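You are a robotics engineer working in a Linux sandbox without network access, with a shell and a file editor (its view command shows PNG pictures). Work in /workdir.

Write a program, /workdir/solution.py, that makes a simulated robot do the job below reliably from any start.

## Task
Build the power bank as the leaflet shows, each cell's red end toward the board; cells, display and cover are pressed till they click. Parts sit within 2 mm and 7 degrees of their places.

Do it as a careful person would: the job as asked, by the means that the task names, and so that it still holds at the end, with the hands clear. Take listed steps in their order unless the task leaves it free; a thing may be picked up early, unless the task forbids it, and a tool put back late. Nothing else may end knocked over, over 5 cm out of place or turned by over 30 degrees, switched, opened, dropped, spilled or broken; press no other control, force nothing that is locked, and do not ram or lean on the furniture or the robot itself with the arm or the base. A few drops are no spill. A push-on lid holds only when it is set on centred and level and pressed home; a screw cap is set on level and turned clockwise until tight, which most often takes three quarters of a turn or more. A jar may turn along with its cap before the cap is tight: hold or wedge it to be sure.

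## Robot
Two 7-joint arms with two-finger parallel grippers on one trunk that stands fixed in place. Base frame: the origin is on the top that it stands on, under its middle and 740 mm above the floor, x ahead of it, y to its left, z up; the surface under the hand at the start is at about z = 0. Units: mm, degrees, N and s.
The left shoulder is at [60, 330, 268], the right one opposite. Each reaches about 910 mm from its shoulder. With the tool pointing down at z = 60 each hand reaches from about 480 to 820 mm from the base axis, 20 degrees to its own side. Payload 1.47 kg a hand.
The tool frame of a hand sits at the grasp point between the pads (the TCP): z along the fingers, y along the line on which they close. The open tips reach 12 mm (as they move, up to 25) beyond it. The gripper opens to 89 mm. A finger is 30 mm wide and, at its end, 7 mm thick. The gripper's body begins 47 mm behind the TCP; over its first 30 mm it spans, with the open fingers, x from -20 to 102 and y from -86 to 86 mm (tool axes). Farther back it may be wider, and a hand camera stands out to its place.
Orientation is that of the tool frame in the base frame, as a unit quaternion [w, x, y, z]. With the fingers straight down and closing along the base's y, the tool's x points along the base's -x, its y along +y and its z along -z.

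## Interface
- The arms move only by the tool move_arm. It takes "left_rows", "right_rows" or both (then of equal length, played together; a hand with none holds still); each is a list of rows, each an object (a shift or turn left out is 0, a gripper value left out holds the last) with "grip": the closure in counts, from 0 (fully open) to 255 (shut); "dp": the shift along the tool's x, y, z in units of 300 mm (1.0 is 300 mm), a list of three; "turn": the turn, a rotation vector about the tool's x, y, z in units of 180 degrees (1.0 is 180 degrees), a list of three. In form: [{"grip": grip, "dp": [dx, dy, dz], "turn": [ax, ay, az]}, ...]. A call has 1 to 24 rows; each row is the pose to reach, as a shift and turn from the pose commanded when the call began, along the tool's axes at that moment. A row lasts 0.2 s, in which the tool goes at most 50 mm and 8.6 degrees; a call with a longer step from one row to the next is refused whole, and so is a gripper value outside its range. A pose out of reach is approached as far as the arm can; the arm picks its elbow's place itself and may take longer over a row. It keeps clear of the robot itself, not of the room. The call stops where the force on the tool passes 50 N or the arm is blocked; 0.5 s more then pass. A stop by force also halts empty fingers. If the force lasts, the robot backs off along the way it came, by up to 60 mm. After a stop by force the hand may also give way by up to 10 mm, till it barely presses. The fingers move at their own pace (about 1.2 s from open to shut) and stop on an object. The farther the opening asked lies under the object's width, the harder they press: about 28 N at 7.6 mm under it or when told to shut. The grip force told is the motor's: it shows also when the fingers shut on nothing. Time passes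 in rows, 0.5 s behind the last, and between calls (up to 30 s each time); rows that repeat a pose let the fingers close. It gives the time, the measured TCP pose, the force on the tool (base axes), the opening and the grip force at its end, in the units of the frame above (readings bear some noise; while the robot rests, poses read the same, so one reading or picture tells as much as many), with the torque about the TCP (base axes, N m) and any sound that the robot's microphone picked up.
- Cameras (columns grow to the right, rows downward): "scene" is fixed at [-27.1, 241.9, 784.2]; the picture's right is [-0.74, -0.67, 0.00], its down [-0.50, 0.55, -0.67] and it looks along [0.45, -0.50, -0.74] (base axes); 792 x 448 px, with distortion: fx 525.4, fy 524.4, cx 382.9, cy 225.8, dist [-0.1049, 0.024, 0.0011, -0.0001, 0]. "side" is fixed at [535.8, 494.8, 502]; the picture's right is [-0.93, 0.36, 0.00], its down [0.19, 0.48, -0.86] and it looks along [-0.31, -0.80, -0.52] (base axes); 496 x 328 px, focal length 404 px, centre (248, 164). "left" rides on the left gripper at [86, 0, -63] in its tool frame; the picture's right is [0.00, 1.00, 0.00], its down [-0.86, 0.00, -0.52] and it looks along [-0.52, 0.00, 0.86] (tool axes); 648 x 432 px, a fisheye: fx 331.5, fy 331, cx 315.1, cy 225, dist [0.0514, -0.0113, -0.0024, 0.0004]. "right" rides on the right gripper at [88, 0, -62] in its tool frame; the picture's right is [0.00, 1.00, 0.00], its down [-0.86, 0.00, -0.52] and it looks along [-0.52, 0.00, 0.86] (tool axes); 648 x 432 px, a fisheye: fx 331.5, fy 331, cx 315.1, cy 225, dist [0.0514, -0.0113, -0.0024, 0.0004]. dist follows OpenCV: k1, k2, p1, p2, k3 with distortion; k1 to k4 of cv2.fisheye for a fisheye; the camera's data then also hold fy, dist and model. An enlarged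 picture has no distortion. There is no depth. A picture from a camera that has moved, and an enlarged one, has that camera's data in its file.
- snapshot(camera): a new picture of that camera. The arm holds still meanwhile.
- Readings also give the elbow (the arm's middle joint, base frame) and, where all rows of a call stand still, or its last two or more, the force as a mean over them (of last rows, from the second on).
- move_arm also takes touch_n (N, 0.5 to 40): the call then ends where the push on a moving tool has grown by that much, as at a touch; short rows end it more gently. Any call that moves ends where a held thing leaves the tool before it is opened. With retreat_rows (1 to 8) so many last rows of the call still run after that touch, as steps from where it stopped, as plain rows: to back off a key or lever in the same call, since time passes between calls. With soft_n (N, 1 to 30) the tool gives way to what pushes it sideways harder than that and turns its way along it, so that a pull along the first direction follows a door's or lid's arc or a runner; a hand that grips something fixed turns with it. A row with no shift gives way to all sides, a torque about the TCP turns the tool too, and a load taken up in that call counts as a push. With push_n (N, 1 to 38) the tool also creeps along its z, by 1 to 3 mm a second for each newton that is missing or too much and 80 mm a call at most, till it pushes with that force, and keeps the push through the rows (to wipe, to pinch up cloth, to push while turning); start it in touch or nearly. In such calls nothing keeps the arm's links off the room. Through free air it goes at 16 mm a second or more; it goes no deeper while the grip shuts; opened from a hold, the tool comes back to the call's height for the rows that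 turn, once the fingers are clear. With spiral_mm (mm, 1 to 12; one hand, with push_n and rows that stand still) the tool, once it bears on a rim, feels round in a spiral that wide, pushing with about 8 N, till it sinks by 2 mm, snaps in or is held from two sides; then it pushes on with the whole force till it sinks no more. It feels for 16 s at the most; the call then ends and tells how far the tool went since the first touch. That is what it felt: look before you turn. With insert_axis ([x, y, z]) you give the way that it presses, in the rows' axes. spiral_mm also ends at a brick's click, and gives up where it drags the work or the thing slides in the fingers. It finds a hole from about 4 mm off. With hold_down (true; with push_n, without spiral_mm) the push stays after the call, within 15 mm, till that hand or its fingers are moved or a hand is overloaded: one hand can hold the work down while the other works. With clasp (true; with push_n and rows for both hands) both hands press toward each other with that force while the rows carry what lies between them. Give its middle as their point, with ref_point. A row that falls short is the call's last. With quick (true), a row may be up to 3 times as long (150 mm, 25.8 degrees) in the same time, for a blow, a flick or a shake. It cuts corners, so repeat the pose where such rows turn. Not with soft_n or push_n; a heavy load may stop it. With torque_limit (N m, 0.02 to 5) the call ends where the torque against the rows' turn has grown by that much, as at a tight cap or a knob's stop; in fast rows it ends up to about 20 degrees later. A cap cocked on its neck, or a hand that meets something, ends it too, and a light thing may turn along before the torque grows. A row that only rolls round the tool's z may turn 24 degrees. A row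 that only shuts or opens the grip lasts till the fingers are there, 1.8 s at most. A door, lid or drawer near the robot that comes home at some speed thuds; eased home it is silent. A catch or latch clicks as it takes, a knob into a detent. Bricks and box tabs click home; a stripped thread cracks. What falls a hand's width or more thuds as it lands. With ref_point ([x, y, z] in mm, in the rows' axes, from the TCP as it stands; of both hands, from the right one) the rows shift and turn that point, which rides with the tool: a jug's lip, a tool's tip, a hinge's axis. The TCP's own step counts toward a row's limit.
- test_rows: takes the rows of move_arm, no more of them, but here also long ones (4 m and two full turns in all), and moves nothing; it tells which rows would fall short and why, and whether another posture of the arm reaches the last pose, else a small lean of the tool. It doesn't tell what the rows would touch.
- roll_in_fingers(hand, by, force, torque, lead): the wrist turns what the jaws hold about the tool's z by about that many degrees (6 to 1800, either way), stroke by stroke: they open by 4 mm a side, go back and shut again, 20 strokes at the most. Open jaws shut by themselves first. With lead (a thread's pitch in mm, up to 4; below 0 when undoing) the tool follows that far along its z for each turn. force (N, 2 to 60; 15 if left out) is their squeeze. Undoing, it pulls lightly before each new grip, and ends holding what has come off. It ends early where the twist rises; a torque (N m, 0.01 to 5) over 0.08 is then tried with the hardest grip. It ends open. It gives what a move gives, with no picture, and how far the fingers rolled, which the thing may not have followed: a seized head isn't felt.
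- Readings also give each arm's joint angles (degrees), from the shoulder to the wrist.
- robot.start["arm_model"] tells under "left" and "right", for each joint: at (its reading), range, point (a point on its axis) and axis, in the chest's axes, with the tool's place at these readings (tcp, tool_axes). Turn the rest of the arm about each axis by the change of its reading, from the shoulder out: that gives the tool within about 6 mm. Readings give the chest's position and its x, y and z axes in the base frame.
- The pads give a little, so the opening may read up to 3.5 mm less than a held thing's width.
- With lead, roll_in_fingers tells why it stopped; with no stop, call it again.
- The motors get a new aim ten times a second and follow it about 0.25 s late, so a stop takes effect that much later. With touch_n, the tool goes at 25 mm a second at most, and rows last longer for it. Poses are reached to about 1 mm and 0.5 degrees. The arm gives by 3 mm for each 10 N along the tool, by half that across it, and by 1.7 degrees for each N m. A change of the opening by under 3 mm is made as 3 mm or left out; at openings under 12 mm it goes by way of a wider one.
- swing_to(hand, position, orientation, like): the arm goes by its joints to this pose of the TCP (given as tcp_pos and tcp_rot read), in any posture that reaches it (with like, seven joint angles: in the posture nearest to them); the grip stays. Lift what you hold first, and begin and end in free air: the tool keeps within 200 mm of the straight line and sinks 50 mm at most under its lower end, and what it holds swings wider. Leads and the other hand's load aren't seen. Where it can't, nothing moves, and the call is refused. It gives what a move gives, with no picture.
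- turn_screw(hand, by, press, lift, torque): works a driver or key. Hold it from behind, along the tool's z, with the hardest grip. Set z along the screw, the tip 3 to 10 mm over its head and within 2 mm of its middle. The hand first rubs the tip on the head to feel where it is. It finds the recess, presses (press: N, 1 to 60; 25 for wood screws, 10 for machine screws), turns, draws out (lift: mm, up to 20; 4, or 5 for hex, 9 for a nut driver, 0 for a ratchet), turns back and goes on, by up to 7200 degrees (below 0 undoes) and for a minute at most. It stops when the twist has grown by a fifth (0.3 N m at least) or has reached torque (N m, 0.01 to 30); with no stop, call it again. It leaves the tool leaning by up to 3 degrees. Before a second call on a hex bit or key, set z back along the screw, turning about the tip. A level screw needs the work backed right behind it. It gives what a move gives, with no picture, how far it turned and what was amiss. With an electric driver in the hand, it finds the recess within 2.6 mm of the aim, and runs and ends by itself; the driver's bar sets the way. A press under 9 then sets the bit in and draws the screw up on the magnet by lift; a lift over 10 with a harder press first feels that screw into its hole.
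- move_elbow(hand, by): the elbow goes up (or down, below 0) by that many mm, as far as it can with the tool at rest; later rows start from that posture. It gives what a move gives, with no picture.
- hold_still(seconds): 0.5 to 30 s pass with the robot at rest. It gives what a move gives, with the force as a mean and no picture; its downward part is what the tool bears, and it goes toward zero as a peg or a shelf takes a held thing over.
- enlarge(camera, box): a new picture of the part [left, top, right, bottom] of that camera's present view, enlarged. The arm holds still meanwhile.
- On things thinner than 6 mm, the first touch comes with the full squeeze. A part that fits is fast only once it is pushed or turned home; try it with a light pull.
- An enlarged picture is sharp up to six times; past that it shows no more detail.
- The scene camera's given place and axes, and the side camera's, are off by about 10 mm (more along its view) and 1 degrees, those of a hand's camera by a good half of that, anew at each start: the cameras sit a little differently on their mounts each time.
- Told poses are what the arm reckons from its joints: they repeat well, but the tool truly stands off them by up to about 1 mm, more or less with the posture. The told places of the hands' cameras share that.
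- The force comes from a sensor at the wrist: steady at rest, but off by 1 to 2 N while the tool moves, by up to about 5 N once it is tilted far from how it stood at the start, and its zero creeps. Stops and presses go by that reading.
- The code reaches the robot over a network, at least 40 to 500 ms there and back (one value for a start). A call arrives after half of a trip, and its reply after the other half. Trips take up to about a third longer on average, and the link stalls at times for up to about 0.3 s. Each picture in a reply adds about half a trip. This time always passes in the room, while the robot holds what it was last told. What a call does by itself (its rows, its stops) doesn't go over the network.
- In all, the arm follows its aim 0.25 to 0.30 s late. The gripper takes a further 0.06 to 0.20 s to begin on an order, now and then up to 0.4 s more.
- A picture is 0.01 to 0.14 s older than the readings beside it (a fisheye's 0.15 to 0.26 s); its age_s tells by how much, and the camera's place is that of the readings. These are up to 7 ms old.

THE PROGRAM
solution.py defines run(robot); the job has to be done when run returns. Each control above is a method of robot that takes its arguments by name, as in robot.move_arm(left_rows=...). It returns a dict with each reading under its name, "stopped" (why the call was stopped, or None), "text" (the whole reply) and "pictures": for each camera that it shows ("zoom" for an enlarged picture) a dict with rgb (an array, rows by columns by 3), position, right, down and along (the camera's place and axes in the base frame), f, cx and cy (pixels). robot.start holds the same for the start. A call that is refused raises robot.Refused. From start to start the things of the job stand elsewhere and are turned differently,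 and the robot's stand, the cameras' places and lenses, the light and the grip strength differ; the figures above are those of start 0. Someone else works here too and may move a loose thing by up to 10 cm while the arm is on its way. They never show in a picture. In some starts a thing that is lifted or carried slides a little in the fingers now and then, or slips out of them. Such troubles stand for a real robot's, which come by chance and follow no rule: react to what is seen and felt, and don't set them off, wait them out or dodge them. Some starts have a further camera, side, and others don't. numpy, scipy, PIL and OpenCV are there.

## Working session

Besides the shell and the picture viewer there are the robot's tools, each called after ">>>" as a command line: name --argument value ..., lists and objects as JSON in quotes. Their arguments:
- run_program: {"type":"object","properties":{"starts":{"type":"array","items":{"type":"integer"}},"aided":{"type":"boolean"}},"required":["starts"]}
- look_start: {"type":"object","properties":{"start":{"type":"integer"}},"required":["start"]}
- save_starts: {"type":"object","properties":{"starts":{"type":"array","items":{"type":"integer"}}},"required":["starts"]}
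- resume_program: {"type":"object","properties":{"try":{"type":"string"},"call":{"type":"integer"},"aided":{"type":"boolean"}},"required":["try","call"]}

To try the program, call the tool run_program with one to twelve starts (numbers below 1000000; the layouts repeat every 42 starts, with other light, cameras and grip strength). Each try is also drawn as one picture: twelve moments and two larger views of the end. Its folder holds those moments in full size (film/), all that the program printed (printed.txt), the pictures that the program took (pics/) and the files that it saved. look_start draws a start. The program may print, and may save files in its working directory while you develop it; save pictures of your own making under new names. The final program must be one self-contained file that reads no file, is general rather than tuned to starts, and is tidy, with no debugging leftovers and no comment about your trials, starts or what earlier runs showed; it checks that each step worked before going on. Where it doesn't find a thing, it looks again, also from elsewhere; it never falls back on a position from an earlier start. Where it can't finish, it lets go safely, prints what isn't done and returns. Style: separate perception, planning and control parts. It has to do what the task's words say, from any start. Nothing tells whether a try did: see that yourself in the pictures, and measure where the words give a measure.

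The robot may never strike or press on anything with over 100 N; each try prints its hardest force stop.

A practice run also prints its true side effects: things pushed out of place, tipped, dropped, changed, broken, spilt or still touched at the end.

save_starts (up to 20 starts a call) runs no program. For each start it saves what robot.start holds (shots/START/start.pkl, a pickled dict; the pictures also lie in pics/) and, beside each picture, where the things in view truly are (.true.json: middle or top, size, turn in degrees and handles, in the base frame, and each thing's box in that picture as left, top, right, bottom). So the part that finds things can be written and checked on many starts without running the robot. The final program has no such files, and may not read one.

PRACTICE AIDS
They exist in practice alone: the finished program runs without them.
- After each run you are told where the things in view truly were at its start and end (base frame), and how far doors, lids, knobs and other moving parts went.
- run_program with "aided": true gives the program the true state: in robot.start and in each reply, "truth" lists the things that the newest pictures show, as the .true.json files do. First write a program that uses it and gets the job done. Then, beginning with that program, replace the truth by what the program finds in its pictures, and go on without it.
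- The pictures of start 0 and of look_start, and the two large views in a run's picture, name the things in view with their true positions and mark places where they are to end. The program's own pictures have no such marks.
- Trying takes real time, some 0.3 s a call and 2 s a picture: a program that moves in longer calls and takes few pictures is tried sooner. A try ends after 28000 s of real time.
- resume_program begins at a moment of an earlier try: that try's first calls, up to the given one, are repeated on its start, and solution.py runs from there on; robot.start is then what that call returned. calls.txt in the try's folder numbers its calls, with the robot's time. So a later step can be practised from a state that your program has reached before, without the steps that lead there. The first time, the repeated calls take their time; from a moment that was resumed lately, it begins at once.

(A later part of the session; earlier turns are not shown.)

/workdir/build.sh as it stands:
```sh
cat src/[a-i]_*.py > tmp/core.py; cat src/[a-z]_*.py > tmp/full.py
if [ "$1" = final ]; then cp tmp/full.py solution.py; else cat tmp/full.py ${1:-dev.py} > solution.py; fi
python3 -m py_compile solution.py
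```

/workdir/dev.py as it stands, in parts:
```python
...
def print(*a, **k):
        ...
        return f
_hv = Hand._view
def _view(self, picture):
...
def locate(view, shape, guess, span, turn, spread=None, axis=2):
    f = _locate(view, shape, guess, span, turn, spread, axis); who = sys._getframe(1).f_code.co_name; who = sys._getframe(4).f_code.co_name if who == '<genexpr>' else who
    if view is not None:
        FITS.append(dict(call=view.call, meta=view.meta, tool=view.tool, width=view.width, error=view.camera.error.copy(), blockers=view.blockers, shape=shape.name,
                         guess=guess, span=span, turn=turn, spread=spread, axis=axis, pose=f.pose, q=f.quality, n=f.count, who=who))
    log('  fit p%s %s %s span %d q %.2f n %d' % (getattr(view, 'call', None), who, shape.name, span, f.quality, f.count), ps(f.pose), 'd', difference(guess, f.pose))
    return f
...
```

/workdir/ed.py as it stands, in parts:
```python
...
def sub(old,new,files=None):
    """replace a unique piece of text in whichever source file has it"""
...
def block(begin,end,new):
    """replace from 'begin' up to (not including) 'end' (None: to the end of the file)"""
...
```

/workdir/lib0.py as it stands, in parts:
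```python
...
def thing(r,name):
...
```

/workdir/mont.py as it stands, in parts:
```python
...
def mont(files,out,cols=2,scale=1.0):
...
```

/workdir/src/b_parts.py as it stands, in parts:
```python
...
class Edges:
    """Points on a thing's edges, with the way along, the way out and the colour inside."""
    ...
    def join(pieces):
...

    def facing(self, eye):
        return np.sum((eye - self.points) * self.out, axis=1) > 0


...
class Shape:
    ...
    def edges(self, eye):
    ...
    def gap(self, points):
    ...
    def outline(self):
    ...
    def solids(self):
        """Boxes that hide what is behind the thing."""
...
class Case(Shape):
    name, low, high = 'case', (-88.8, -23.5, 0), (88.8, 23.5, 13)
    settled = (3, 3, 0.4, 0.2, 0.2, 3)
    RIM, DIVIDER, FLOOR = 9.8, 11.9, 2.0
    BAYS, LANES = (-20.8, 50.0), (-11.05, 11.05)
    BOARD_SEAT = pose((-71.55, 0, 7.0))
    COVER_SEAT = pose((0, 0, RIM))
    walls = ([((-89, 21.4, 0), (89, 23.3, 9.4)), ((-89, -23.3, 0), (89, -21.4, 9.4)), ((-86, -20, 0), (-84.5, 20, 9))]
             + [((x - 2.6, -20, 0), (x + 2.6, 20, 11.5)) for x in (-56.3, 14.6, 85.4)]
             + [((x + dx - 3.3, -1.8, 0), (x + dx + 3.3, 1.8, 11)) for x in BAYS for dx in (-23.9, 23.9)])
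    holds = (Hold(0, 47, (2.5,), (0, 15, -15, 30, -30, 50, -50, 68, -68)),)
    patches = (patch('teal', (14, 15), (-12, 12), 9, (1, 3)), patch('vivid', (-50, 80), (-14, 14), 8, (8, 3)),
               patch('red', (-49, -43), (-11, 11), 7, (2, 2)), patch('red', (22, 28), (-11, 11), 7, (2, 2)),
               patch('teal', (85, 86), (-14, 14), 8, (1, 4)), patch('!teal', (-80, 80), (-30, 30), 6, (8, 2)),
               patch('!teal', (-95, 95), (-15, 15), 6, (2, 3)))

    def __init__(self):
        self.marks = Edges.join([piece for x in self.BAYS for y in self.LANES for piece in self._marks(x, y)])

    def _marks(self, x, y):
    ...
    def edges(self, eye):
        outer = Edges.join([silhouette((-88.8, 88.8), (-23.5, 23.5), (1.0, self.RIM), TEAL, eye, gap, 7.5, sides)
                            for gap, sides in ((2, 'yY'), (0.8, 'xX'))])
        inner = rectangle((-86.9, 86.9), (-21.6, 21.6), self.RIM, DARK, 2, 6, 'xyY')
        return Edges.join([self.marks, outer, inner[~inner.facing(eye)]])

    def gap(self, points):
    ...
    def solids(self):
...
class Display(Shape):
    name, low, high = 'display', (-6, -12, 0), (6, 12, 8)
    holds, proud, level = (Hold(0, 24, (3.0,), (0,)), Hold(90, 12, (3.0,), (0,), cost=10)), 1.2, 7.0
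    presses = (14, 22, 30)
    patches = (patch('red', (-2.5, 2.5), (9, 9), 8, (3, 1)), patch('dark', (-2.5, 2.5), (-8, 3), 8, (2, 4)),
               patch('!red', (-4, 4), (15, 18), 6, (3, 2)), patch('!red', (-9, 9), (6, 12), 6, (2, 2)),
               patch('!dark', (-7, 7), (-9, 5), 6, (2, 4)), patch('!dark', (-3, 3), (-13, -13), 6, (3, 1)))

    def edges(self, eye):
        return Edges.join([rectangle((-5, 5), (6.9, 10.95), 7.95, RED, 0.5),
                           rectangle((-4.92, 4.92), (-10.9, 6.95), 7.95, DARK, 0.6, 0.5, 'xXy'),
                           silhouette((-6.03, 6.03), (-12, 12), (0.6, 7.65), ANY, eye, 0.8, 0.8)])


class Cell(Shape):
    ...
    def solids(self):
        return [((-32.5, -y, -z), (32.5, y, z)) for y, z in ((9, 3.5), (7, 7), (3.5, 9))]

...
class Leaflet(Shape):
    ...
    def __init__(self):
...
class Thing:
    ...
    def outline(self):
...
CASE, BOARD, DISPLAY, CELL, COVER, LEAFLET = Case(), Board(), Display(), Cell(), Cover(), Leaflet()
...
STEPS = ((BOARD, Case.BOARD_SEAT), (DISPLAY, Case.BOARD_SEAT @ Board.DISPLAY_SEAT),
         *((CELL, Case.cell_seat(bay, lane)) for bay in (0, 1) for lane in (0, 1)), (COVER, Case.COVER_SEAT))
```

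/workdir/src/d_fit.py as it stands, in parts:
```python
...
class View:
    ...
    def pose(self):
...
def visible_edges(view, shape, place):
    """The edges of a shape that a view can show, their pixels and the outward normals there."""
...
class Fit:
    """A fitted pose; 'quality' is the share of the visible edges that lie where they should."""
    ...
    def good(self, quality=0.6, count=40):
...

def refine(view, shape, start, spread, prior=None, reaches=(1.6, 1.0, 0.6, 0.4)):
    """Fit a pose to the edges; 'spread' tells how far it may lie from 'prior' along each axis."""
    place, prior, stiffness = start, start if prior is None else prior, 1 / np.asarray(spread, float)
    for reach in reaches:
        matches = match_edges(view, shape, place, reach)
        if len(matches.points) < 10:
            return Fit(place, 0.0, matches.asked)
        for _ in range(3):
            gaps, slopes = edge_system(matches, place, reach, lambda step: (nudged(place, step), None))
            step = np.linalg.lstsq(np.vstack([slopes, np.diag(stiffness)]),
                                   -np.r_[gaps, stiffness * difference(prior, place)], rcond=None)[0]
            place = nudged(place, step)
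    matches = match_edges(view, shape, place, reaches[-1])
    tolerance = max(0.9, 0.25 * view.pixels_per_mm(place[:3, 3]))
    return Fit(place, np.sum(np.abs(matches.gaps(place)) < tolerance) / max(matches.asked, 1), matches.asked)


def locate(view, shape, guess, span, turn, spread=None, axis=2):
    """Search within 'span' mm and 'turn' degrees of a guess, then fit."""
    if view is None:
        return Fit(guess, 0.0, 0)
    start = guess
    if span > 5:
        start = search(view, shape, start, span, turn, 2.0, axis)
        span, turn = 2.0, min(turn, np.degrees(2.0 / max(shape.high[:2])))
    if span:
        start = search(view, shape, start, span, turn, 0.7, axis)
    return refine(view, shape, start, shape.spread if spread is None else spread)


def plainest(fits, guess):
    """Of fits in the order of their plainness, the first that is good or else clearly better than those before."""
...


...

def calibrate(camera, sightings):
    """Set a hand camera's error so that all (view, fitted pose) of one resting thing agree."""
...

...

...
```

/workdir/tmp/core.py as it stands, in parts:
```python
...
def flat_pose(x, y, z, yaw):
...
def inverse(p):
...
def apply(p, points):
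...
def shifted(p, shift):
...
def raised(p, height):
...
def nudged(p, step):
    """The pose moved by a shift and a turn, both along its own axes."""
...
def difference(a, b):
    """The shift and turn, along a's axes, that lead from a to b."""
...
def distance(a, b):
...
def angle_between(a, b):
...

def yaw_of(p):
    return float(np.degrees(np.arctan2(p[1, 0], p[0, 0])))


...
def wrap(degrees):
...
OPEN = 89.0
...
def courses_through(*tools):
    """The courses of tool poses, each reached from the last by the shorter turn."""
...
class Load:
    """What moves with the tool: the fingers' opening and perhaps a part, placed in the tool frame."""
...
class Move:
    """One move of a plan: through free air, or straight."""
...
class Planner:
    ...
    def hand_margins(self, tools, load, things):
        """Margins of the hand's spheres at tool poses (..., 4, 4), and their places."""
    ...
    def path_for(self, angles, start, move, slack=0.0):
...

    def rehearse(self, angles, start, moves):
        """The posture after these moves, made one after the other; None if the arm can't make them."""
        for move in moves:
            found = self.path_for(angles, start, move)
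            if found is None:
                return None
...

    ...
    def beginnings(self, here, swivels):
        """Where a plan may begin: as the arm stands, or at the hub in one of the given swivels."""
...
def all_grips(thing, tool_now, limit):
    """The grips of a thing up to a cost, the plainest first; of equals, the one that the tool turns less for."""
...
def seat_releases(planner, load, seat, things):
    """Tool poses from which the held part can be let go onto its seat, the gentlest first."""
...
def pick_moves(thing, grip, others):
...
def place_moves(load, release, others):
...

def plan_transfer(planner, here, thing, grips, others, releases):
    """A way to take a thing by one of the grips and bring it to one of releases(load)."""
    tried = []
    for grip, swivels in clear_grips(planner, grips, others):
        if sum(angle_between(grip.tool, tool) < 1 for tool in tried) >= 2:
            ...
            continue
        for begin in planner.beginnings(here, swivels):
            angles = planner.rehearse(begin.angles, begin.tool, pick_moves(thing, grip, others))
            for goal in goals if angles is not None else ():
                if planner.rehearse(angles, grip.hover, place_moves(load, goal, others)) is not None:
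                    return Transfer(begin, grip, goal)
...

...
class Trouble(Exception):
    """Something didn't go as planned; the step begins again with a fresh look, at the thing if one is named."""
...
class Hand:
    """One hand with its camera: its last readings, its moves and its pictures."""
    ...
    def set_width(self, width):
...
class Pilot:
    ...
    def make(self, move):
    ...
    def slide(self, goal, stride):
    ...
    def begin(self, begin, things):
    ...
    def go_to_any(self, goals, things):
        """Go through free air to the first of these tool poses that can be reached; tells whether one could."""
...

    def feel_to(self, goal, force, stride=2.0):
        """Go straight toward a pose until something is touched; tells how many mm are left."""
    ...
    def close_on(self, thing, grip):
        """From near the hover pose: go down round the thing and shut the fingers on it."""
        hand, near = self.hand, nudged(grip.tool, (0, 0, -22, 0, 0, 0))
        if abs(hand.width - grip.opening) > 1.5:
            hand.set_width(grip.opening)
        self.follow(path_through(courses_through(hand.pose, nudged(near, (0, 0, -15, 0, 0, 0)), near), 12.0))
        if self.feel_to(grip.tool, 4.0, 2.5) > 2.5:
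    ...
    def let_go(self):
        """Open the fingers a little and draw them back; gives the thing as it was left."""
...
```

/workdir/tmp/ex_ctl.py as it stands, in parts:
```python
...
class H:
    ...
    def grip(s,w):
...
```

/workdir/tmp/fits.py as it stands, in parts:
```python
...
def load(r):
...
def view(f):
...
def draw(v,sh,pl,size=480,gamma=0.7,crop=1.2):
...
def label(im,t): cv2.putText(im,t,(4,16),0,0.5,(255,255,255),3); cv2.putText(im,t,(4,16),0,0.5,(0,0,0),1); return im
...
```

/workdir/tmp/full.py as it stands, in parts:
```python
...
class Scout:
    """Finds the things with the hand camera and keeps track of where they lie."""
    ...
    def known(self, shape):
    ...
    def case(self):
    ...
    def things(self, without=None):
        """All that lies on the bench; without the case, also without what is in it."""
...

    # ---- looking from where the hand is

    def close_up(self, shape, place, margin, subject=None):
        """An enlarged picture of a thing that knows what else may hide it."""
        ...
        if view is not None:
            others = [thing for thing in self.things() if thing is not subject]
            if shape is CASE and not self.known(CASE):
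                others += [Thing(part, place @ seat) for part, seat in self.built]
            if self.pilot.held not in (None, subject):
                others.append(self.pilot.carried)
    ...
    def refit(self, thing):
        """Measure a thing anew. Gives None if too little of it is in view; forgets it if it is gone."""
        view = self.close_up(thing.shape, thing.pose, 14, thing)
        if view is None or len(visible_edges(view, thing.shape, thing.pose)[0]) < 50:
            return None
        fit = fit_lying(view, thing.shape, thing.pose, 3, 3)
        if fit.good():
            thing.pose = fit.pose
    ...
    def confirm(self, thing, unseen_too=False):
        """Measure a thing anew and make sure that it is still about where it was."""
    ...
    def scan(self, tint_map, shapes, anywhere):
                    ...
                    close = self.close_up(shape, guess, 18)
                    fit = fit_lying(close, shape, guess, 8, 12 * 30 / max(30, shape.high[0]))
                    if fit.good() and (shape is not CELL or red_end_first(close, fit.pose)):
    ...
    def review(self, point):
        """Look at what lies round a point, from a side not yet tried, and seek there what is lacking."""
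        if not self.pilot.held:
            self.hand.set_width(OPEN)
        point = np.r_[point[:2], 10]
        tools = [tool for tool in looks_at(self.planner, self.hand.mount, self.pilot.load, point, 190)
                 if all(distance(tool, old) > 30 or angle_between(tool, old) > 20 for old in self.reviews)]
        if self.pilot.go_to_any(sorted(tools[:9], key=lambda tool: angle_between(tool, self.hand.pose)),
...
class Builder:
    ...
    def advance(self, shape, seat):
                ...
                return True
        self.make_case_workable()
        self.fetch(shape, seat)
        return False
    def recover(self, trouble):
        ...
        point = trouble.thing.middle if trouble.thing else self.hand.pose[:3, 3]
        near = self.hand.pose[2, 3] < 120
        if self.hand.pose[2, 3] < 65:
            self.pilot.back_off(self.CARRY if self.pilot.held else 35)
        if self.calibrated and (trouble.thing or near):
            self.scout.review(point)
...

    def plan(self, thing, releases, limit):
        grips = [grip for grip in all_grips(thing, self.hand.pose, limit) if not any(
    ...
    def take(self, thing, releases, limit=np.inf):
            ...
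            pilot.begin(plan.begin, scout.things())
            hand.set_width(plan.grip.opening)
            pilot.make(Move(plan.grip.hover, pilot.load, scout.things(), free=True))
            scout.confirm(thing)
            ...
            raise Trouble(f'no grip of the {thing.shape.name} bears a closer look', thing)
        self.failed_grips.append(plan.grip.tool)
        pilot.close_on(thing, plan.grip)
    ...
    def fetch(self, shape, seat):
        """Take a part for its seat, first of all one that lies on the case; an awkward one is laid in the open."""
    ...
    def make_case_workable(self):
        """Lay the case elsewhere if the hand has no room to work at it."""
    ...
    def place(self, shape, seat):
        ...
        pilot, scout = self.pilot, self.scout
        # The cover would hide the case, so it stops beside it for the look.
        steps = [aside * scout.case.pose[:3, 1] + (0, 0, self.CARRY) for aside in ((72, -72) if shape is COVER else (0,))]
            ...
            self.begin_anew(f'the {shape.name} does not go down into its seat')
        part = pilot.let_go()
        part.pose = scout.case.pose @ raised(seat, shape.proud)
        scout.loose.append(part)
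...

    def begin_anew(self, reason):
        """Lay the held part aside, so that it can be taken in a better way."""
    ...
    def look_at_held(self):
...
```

View /workdir/tmp/a.png

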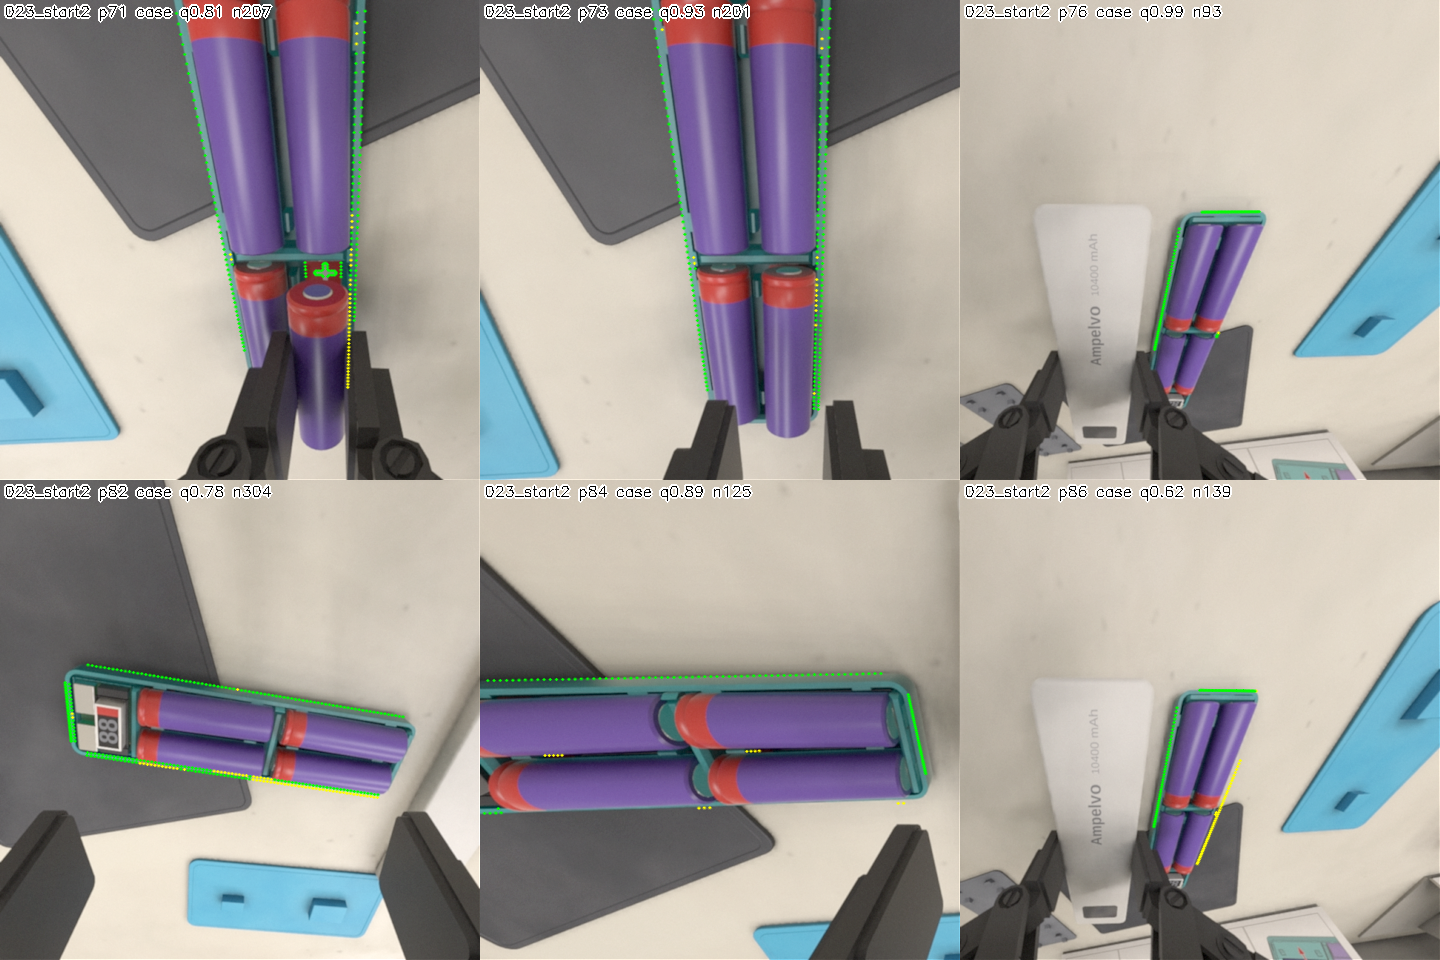

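```bash
cd /workdir && cat > tmp/e4.py <<'E'
from ed import *
sub('''    def facing(self, eye):''','''    def moved(self, place):
        return Edges(apply(place, self.points), self.along @ place[:3, :3].T, self.out @ place[:3, :3].T, self.colour)

    def facing(self, eye):''')
sub('''    def __init__(self):
        self.marks = Edges.join([piece for x in self.BAYS for y in self.LANES for piece in self._marks(x, y)])
''','''    def __init__(self, content=()):
        """The content, each part's shape with its place, hides some edges; the cells bring their own."""
        self.marks = Edges.join([piece for x in self.BAYS for y in self.LANES for piece in self._marks(x, y)])
        self.cells = [(shape, place) for shape, place in content if isinstance(shape, Cell)]
        self.walls = self.WALLS + [(place[:3, 3] + low, place[:3, 3] + high)
                                   for shape, place in content for low, high in shape.solids()]
''')
sub('''    walls = ([((-89, 21.4''','''    WALLS = ([((-89, 21.4''')
sub('''        return Edges.join([self.marks, outer, inner[~inner.facing(eye)]])
''','''        cells = [shape.edges(apply(inverse(place), eye)).moved(place)[::2] for shape, place in self.cells]
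        return Edges.join([self.marks, outer, inner[~inner.facing(eye)], *cells])
''')
sub("return [((-32.5, -y, -z), (32.5, y, z)) for y, z in ((9, 3.5), (7, 7), (3.5, 9))]","return [((-31.4, -y, -z), (31.4, y, z)) for y, z in ((8.55, 2.5), (6.3, 6.3), (2.5, 8.55))]")
block("def plainest(","def calibrate(camera",'''def plainest(view, shape, groups, axis=2):
    """Try groups of searches, the plainest first, until one gives a good fit. A later fit must be clearly better."""
    best = Fit(None, -1.0, 0)
    for group in groups:
        for trial in group:
            fit = locate(view, shape, *trial, axis)
            if fit.quality > best.quality + 0.05 and fit.count > best.count / 2:
                best = fit
            if best.good(0.95):
                break
        if best.good(0.75):
            break
    return best


def fit_lying(view, shape, guess, span, turn):
    """Fit a thing that lies flat and near the guess, or else tilted, farther off or turned round."""
    flat = guess if isinstance(shape, Case) else flat_pose(*guess[:3, 3], yaw_of(guess))
    starts = [(flat, guess, span, turn), (flat, guess, 12, 15)]
    if shape.twin is not None:
        starts.append((flat @ shape.twin, flat @ shape.twin, 8, 12))
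    fit = plainest(view, shape, [[(settled, *reach, shape.settled), (free, *reach, shape.spread)]
                                 for settled, free, *reach in starts])
    sunk = -apply(fit.pose, shape.outline())[:, 2].min()
    if fit.good() and sunk > 1:
        ray = fit.pose[:3, 3] - view.pose[:3, 3]
        fit.pose = shifted(fit.pose, ray * sunk / ray[2])
    return fit


def fit_held(view, shape, guess, axis):
    """Fit a part that has one of its axes across the fingers: it can only slide along them and turn about that."""
    spread = np.array((3, 1, 2, 1.5, 5, 1.5) if axis else (1, 3, 2, 5, 1.5, 1.5))
    spread[3] = min(spread[3], shape.spread[3])
    return plainest(view, shape, [[(guess, 0, 0, spread), (guess, 2, 3, spread)], [(guess, 10, 20, spread)]], axis)


''')
sub('''def locate(view, shape, guess, span, turn, spread=None, axis=2):
    """Search''','''def locate(view, shape, guess, span, turn, spread, axis=2):
    """Search''')
sub("return refine(view, shape, start, shape.spread if spread is None else spread)","return refine(view, shape, start, spread)")
sub('''def refine(view, shape, start, spread, prior=None, reaches=(1.6, 1.0, 0.6, 0.4)):
    """Fit a pose to the edges; 'spread' tells how far it may lie from 'prior' along each axis."""
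    place, prior, stiffness = start, start if prior is None else prior, 1 / np.asarray(spread, float)
''','''def refine(view, shape, start, spread, reaches=(1.6, 1.0, 0.6, 0.4)):
    """Fit a pose to the edges; 'spread' tells how far it may lie from 'start' along and about each axis."""
    place, stiffness = start, 1 / np.asarray(spread, float)
''')
sub("stiffness * difference(prior, place)","stiffness * difference(start, place)")
sub("who = sys._getframe(1).f_code.co_name; who = sys._getframe(4).f_code.co_name if who == '<genexpr>' else who","who = sys._getframe(1).f_code.co_name; who = sys._getframe(3).f_code.co_name if who == 'plainest' else who")
sub("FITS.append(dict(call=view.call,","FITS.append(dict(content=[(s.name, p) for s, p in SCOUT[0].built], call=view.call,")
sub("_hv = Hand._view","SCOUT, _si = [], Scout.__init__\ndef _init(s, p): _si(s, p); SCOUT.append(s)\nScout.__init__ = _init\n_hv = Hand._view")
sub("    presses = (14, 22, 30)\n","    drop, presses = 3.0, (14, 22, 30)\n")
sub('''            others = [thing for thing in self.things() if thing is not subject]
            if shape is CASE and not self.known(CASE):
                others += [Thing(part, place @ seat) for part, seat in self.built]
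''','''            others = list(self.things(subject))
''')
sub('''    # ---- looking from where the hand is
''','''    def looks(self, shape):
        """A shape as it looks by now."""
        return Case(self.built) if shape is CASE else shape

    # ---- looking from where the hand is
''')
sub('''        view = self.close_up(thing.shape, thing.pose, 14, thing)
        if view is None or len(visible_edges(view, thing.shape, thing.pose)[0]) < 50:
            return None
        fit = fit_lying(view, thing.shape, thing.pose, 3, 3)
''','''        view, looks = self.close_up(thing.shape, thing.pose, 14, thing), self.looks(thing.shape)
        if view is None or len(visible_edges(view, looks, thing.pose)[0]) < 50:
            return None
        fit = fit_lying(view, looks, thing.pose, 3, 3)
''')
sub("fit = fit_lying(close, shape, guess, 8,","fit = fit_lying(close, self.looks(shape), guess, 8,")
# ---- opening only where there is room
sub('''    def feel_to(self, goal, force, stride=2.0):''','''    def open_to(self, width, things):
        """Move the empty fingers; where they have no room for that, over the middle of the bench."""
        if abs(self.hand.width - width) > 1.5:
            if self.planner.hand_margins(self.hand.pose, Load(width), things)[0].min() < -1:
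                self.make(Move(self.planner.hub, self.load, things, free=True))
            self.hand.set_width(width)

    def feel_to(self, goal, force, stride=2.0):''')
sub('''        if not self.pilot.held:
            self.hand.set_width(OPEN)
        point''','''        if not self.pilot.held:
            self.pilot.open_to(OPEN, self.things())
        point''')
sub('''            hand.set_width(plan.grip.opening)
            pilot.make(''','''            pilot.open_to(plan.grip.opening, scout.things())
            pilot.make(''')
# ---- planning again at the hover pose
sub('''    def rehearse(self, angles, start, moves):''','''    def rehearse(self, angles, start, moves, slack=0.0):''')
sub("            found = self.path_for(angles, start, move)\n","            found = self.path_for(angles, start, move, slack)\n")
sub('''def plan_transfer(planner, here, thing, grips, others, releases):
    """A way to take a thing by one of the grips and bring it to one of releases(load)."""''','''def plan_transfer(planner, here, thing, grips, others, releases, hovering):
    """A way to take a thing by one of the grips and bring it to one of releases(load).

    A hand that hovers already keeps its posture, and may use up some of the margins left for the unforeseen."""''')
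sub('''    tried = []
    for grip, swivels''','''    tried, slack = [], 5.0 * hovering
    for grip, swivels''')
sub('''        for begin in planner.beginnings(here, swivels):
            angles = planner.rehearse(begin.angles, begin.tool, pick_moves(thing, grip, others))
            for goal in goals if angles is not None else ():
                if planner.rehearse(angles, grip.hover, place_moves(load, goal, others)) is not None:''','''        for begin in [here] if hovering else planner.beginnings(here, swivels):
            angles = planner.rehearse(begin.angles, begin.tool, pick_moves(thing, grip, others), slack)
            for goal in goals if angles is not None else ():
                if planner.rehearse(angles, grip.hover, place_moves(load, goal, others), slack) is not None:''')
block("    def plan(self, thing, releases, limit):","        self.failed_grips.append(plan.grip.tool)",'''    def plan(self, thing, releases, limit, hovering=False):
        tool = self.hand.pose
        grips = [grip for grip in all_grips(thing, tool, limit) if (not hovering or near(grip.hover, tool, 25))
                 and not any(near(grip.tool, failed, 5) for failed in self.failed_grips)]
        return plan_transfer(self.planner, self.pilot.here, thing, grips, self.scout.things(thing), releases, hovering)

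    def take(self, thing, releases, limit=np.inf):
        """Take a thing by a grip that suits one of releases(load); tells whether there was such a grip."""
        pilot, scout = self.pilot, self.scout
        for _ in range(3):
            plan = self.plan(thing, releases, limit)
            if plan is None:
                return False
            pilot.begin(plan.begin, scout.things())
            pilot.open_to(plan.grip.opening, scout.things())
            pilot.make(Move(plan.grip.hover, pilot.load, scout.things(), free=True))
            scout.confirm(thing)
            for other in list(scout.loose):
                if other is not thing and other.gap(apply(plan.grip.tool, (0, 0, 20))) < plan.grip.opening / 2 + 25:
                    scout.confirm(other, unseen_too=True)
            plan = self.plan(thing, releases, limit, hovering=True)
            if plan:
                break
        else:
            raise Trouble(f'no grip of the {thing.shape.name} bears a closer look', thing)
''')
sub('''def yaw_of(p):''','''def near(a, b, limit):
    """Whether two poses differ by less than so many mm and so many degrees."""
    return distance(a, b) < limit and angle_between(a, b) < limit


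def yaw_of(p):''')
sub("if all(distance(tool, old) > 30 or angle_between(tool, old) > 20 for old in self.reviews)]","if not any(near(tool, old, 25) for old in self.reviews)]")
sub('''        near = self.hand.pose[2, 3] < 120
''','''        low = self.hand.pose[2, 3] < 120
''')
sub("(trouble.thing or near)","(trouble.thing or low)")
sub('''        hand, near = self.hand, nudged(grip.tool, (0, 0, -22, 0, 0, 0))
''','''        hand, approach = self.hand, [nudged(grip.tool, (0, 0, -back, 0, 0, 0)) for back in (37, 22)]
''')
sub("courses_through(hand.pose, nudged(near, (0, 0, -15, 0, 0, 0)), near)","courses_through(hand.pose, *approach)")
# ---- placing
block('''        # The cover would hide the case''','''        part = pilot.let_go()
        part.pose''','''        if not any(self.lower(shape, seat) for _ in range(3)):
            self.begin_anew(f'the {shape.name} does not go down into its seat')
''')
sub('''    def begin_anew(self, reason):''','''    def lower(self, shape, seat):
        """One attempt to lower the held part onto its seat; tells whether it got there."""
        pilot, scout = self.pilot, self.scout
        # The cover would hide the case, so it stops beside it for the look.
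        asides = np.outer((72, -72) if shape is COVER else (0,), scout.case.pose[:3, 1])
        stops = [raised(shifted(tool, aside), self.CARRY) for tool in self.seat_releases(pilot.held, seat)
                 for aside in asides]
        if not pilot.go_to_any(stops, scout.things()):
            self.begin_anew(f'there is no way to the seat of the {shape.name}')
        self.look_at_held()
        scout.confirm(scout.case)
        pilot.make(Move(raised(self.release(seat), 8), pilot.held, scout.things(), free=shape is COVER))
        self.look_at_held()
        if shape is not COVER:
            scout.confirm(scout.case)
        release = self.release(seat)
        pilot.slide(raised(release, 4), 3.0)
        return pilot.feel_to(raised(release, -0.3), 4.0, 1.5) < 2.8

    def begin_anew(self, reason):''')
sub('''        self.make_case_workable()
        self.fetch(shape, seat)''','''        if shape is COVER and not scout.reviews:
            scout.review(scout.case.middle)
        self.make_case_workable()
        self.fetch(shape, seat)''')
E
PYTHONPATH=. python3 tmp/e4.py && sh build.sh && cat > tmp/t5.py <<'E'
import sys; sys.path.insert(0,'tmp')
from fits import *
import time
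ims=[]
for r,calls in (('023_start2',(65,69,71,73,76,82,84,86)),):
    F=load(r); cur=None
    for c in calls:
        f=[f for f in F if f['call']==c][0]; v=view(f); n=6 if c>73 else 5 if c>66 else 4
        keep=[b for b in v.blockers if not(np.linalg.norm(b[0][:2,3]-f['guess'][:2,3])<80 and b[0][2,3]<18 and abs(wrap(yaw_of(b[0])-160))<3 and c!=73 and c!=65)]; v.blockers=keep
        sh=Case(STEPS[:n]); t=time.time(); a=fit_lying(v,sh,f['guess'] if cur is None else cur,3,3); cur=a.pose
        print(c,'q%.2f n%d'%(a.quality,a.count),a.pose[:3,3],Rotation.from_matrix(a.pose[:3,:3]).as_euler('xyz',degrees=True),'%.1fs'%(time.time()-t))
        if c>=76: ims.append(label(draw(v,sh,a.pose,700,crop=1.05),'p%d q%.2f'%(c,a.quality)))
mont(ims,'tmp/a.png',2,1)
E
OMP_NUM_THREADS=1 timeout 500 python3 tmp/t5.py
```

```text
65 q0.88 n366 [ 323.3  -111.49    2.45] [  0.23   1.66 160.27] 0.2s
69 q0.68 n454 [ 323.71 -111.4     2.6 ] [  0.23   1.8  160.28] 0.5s
71 q0.67 n434 [ 323.87 -111.15    2.56] [  0.24   1.99 160.23] 0.5s
73 q0.77 n294 [ 323.85 -111.42    2.51] [  0.26   2.09 160.27] 0.2s
76 q0.70 n356 [ 323.53 -111.81    2.77] [  0.23   2.18 159.98] 0.5s
82 q0.66 n578 [ 324.89 -107.62    2.36] [  0.15   1.98 159.79] 0.6s
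84 q0.51 n499 [ 324.37 -107.15    2.56] [ -0.94   1.5  160.02] 0.5s
86 q0.74 n349 [ 325.07 -107.51    2.31] [ -0.88   1.73 159.94] 0.4s
```

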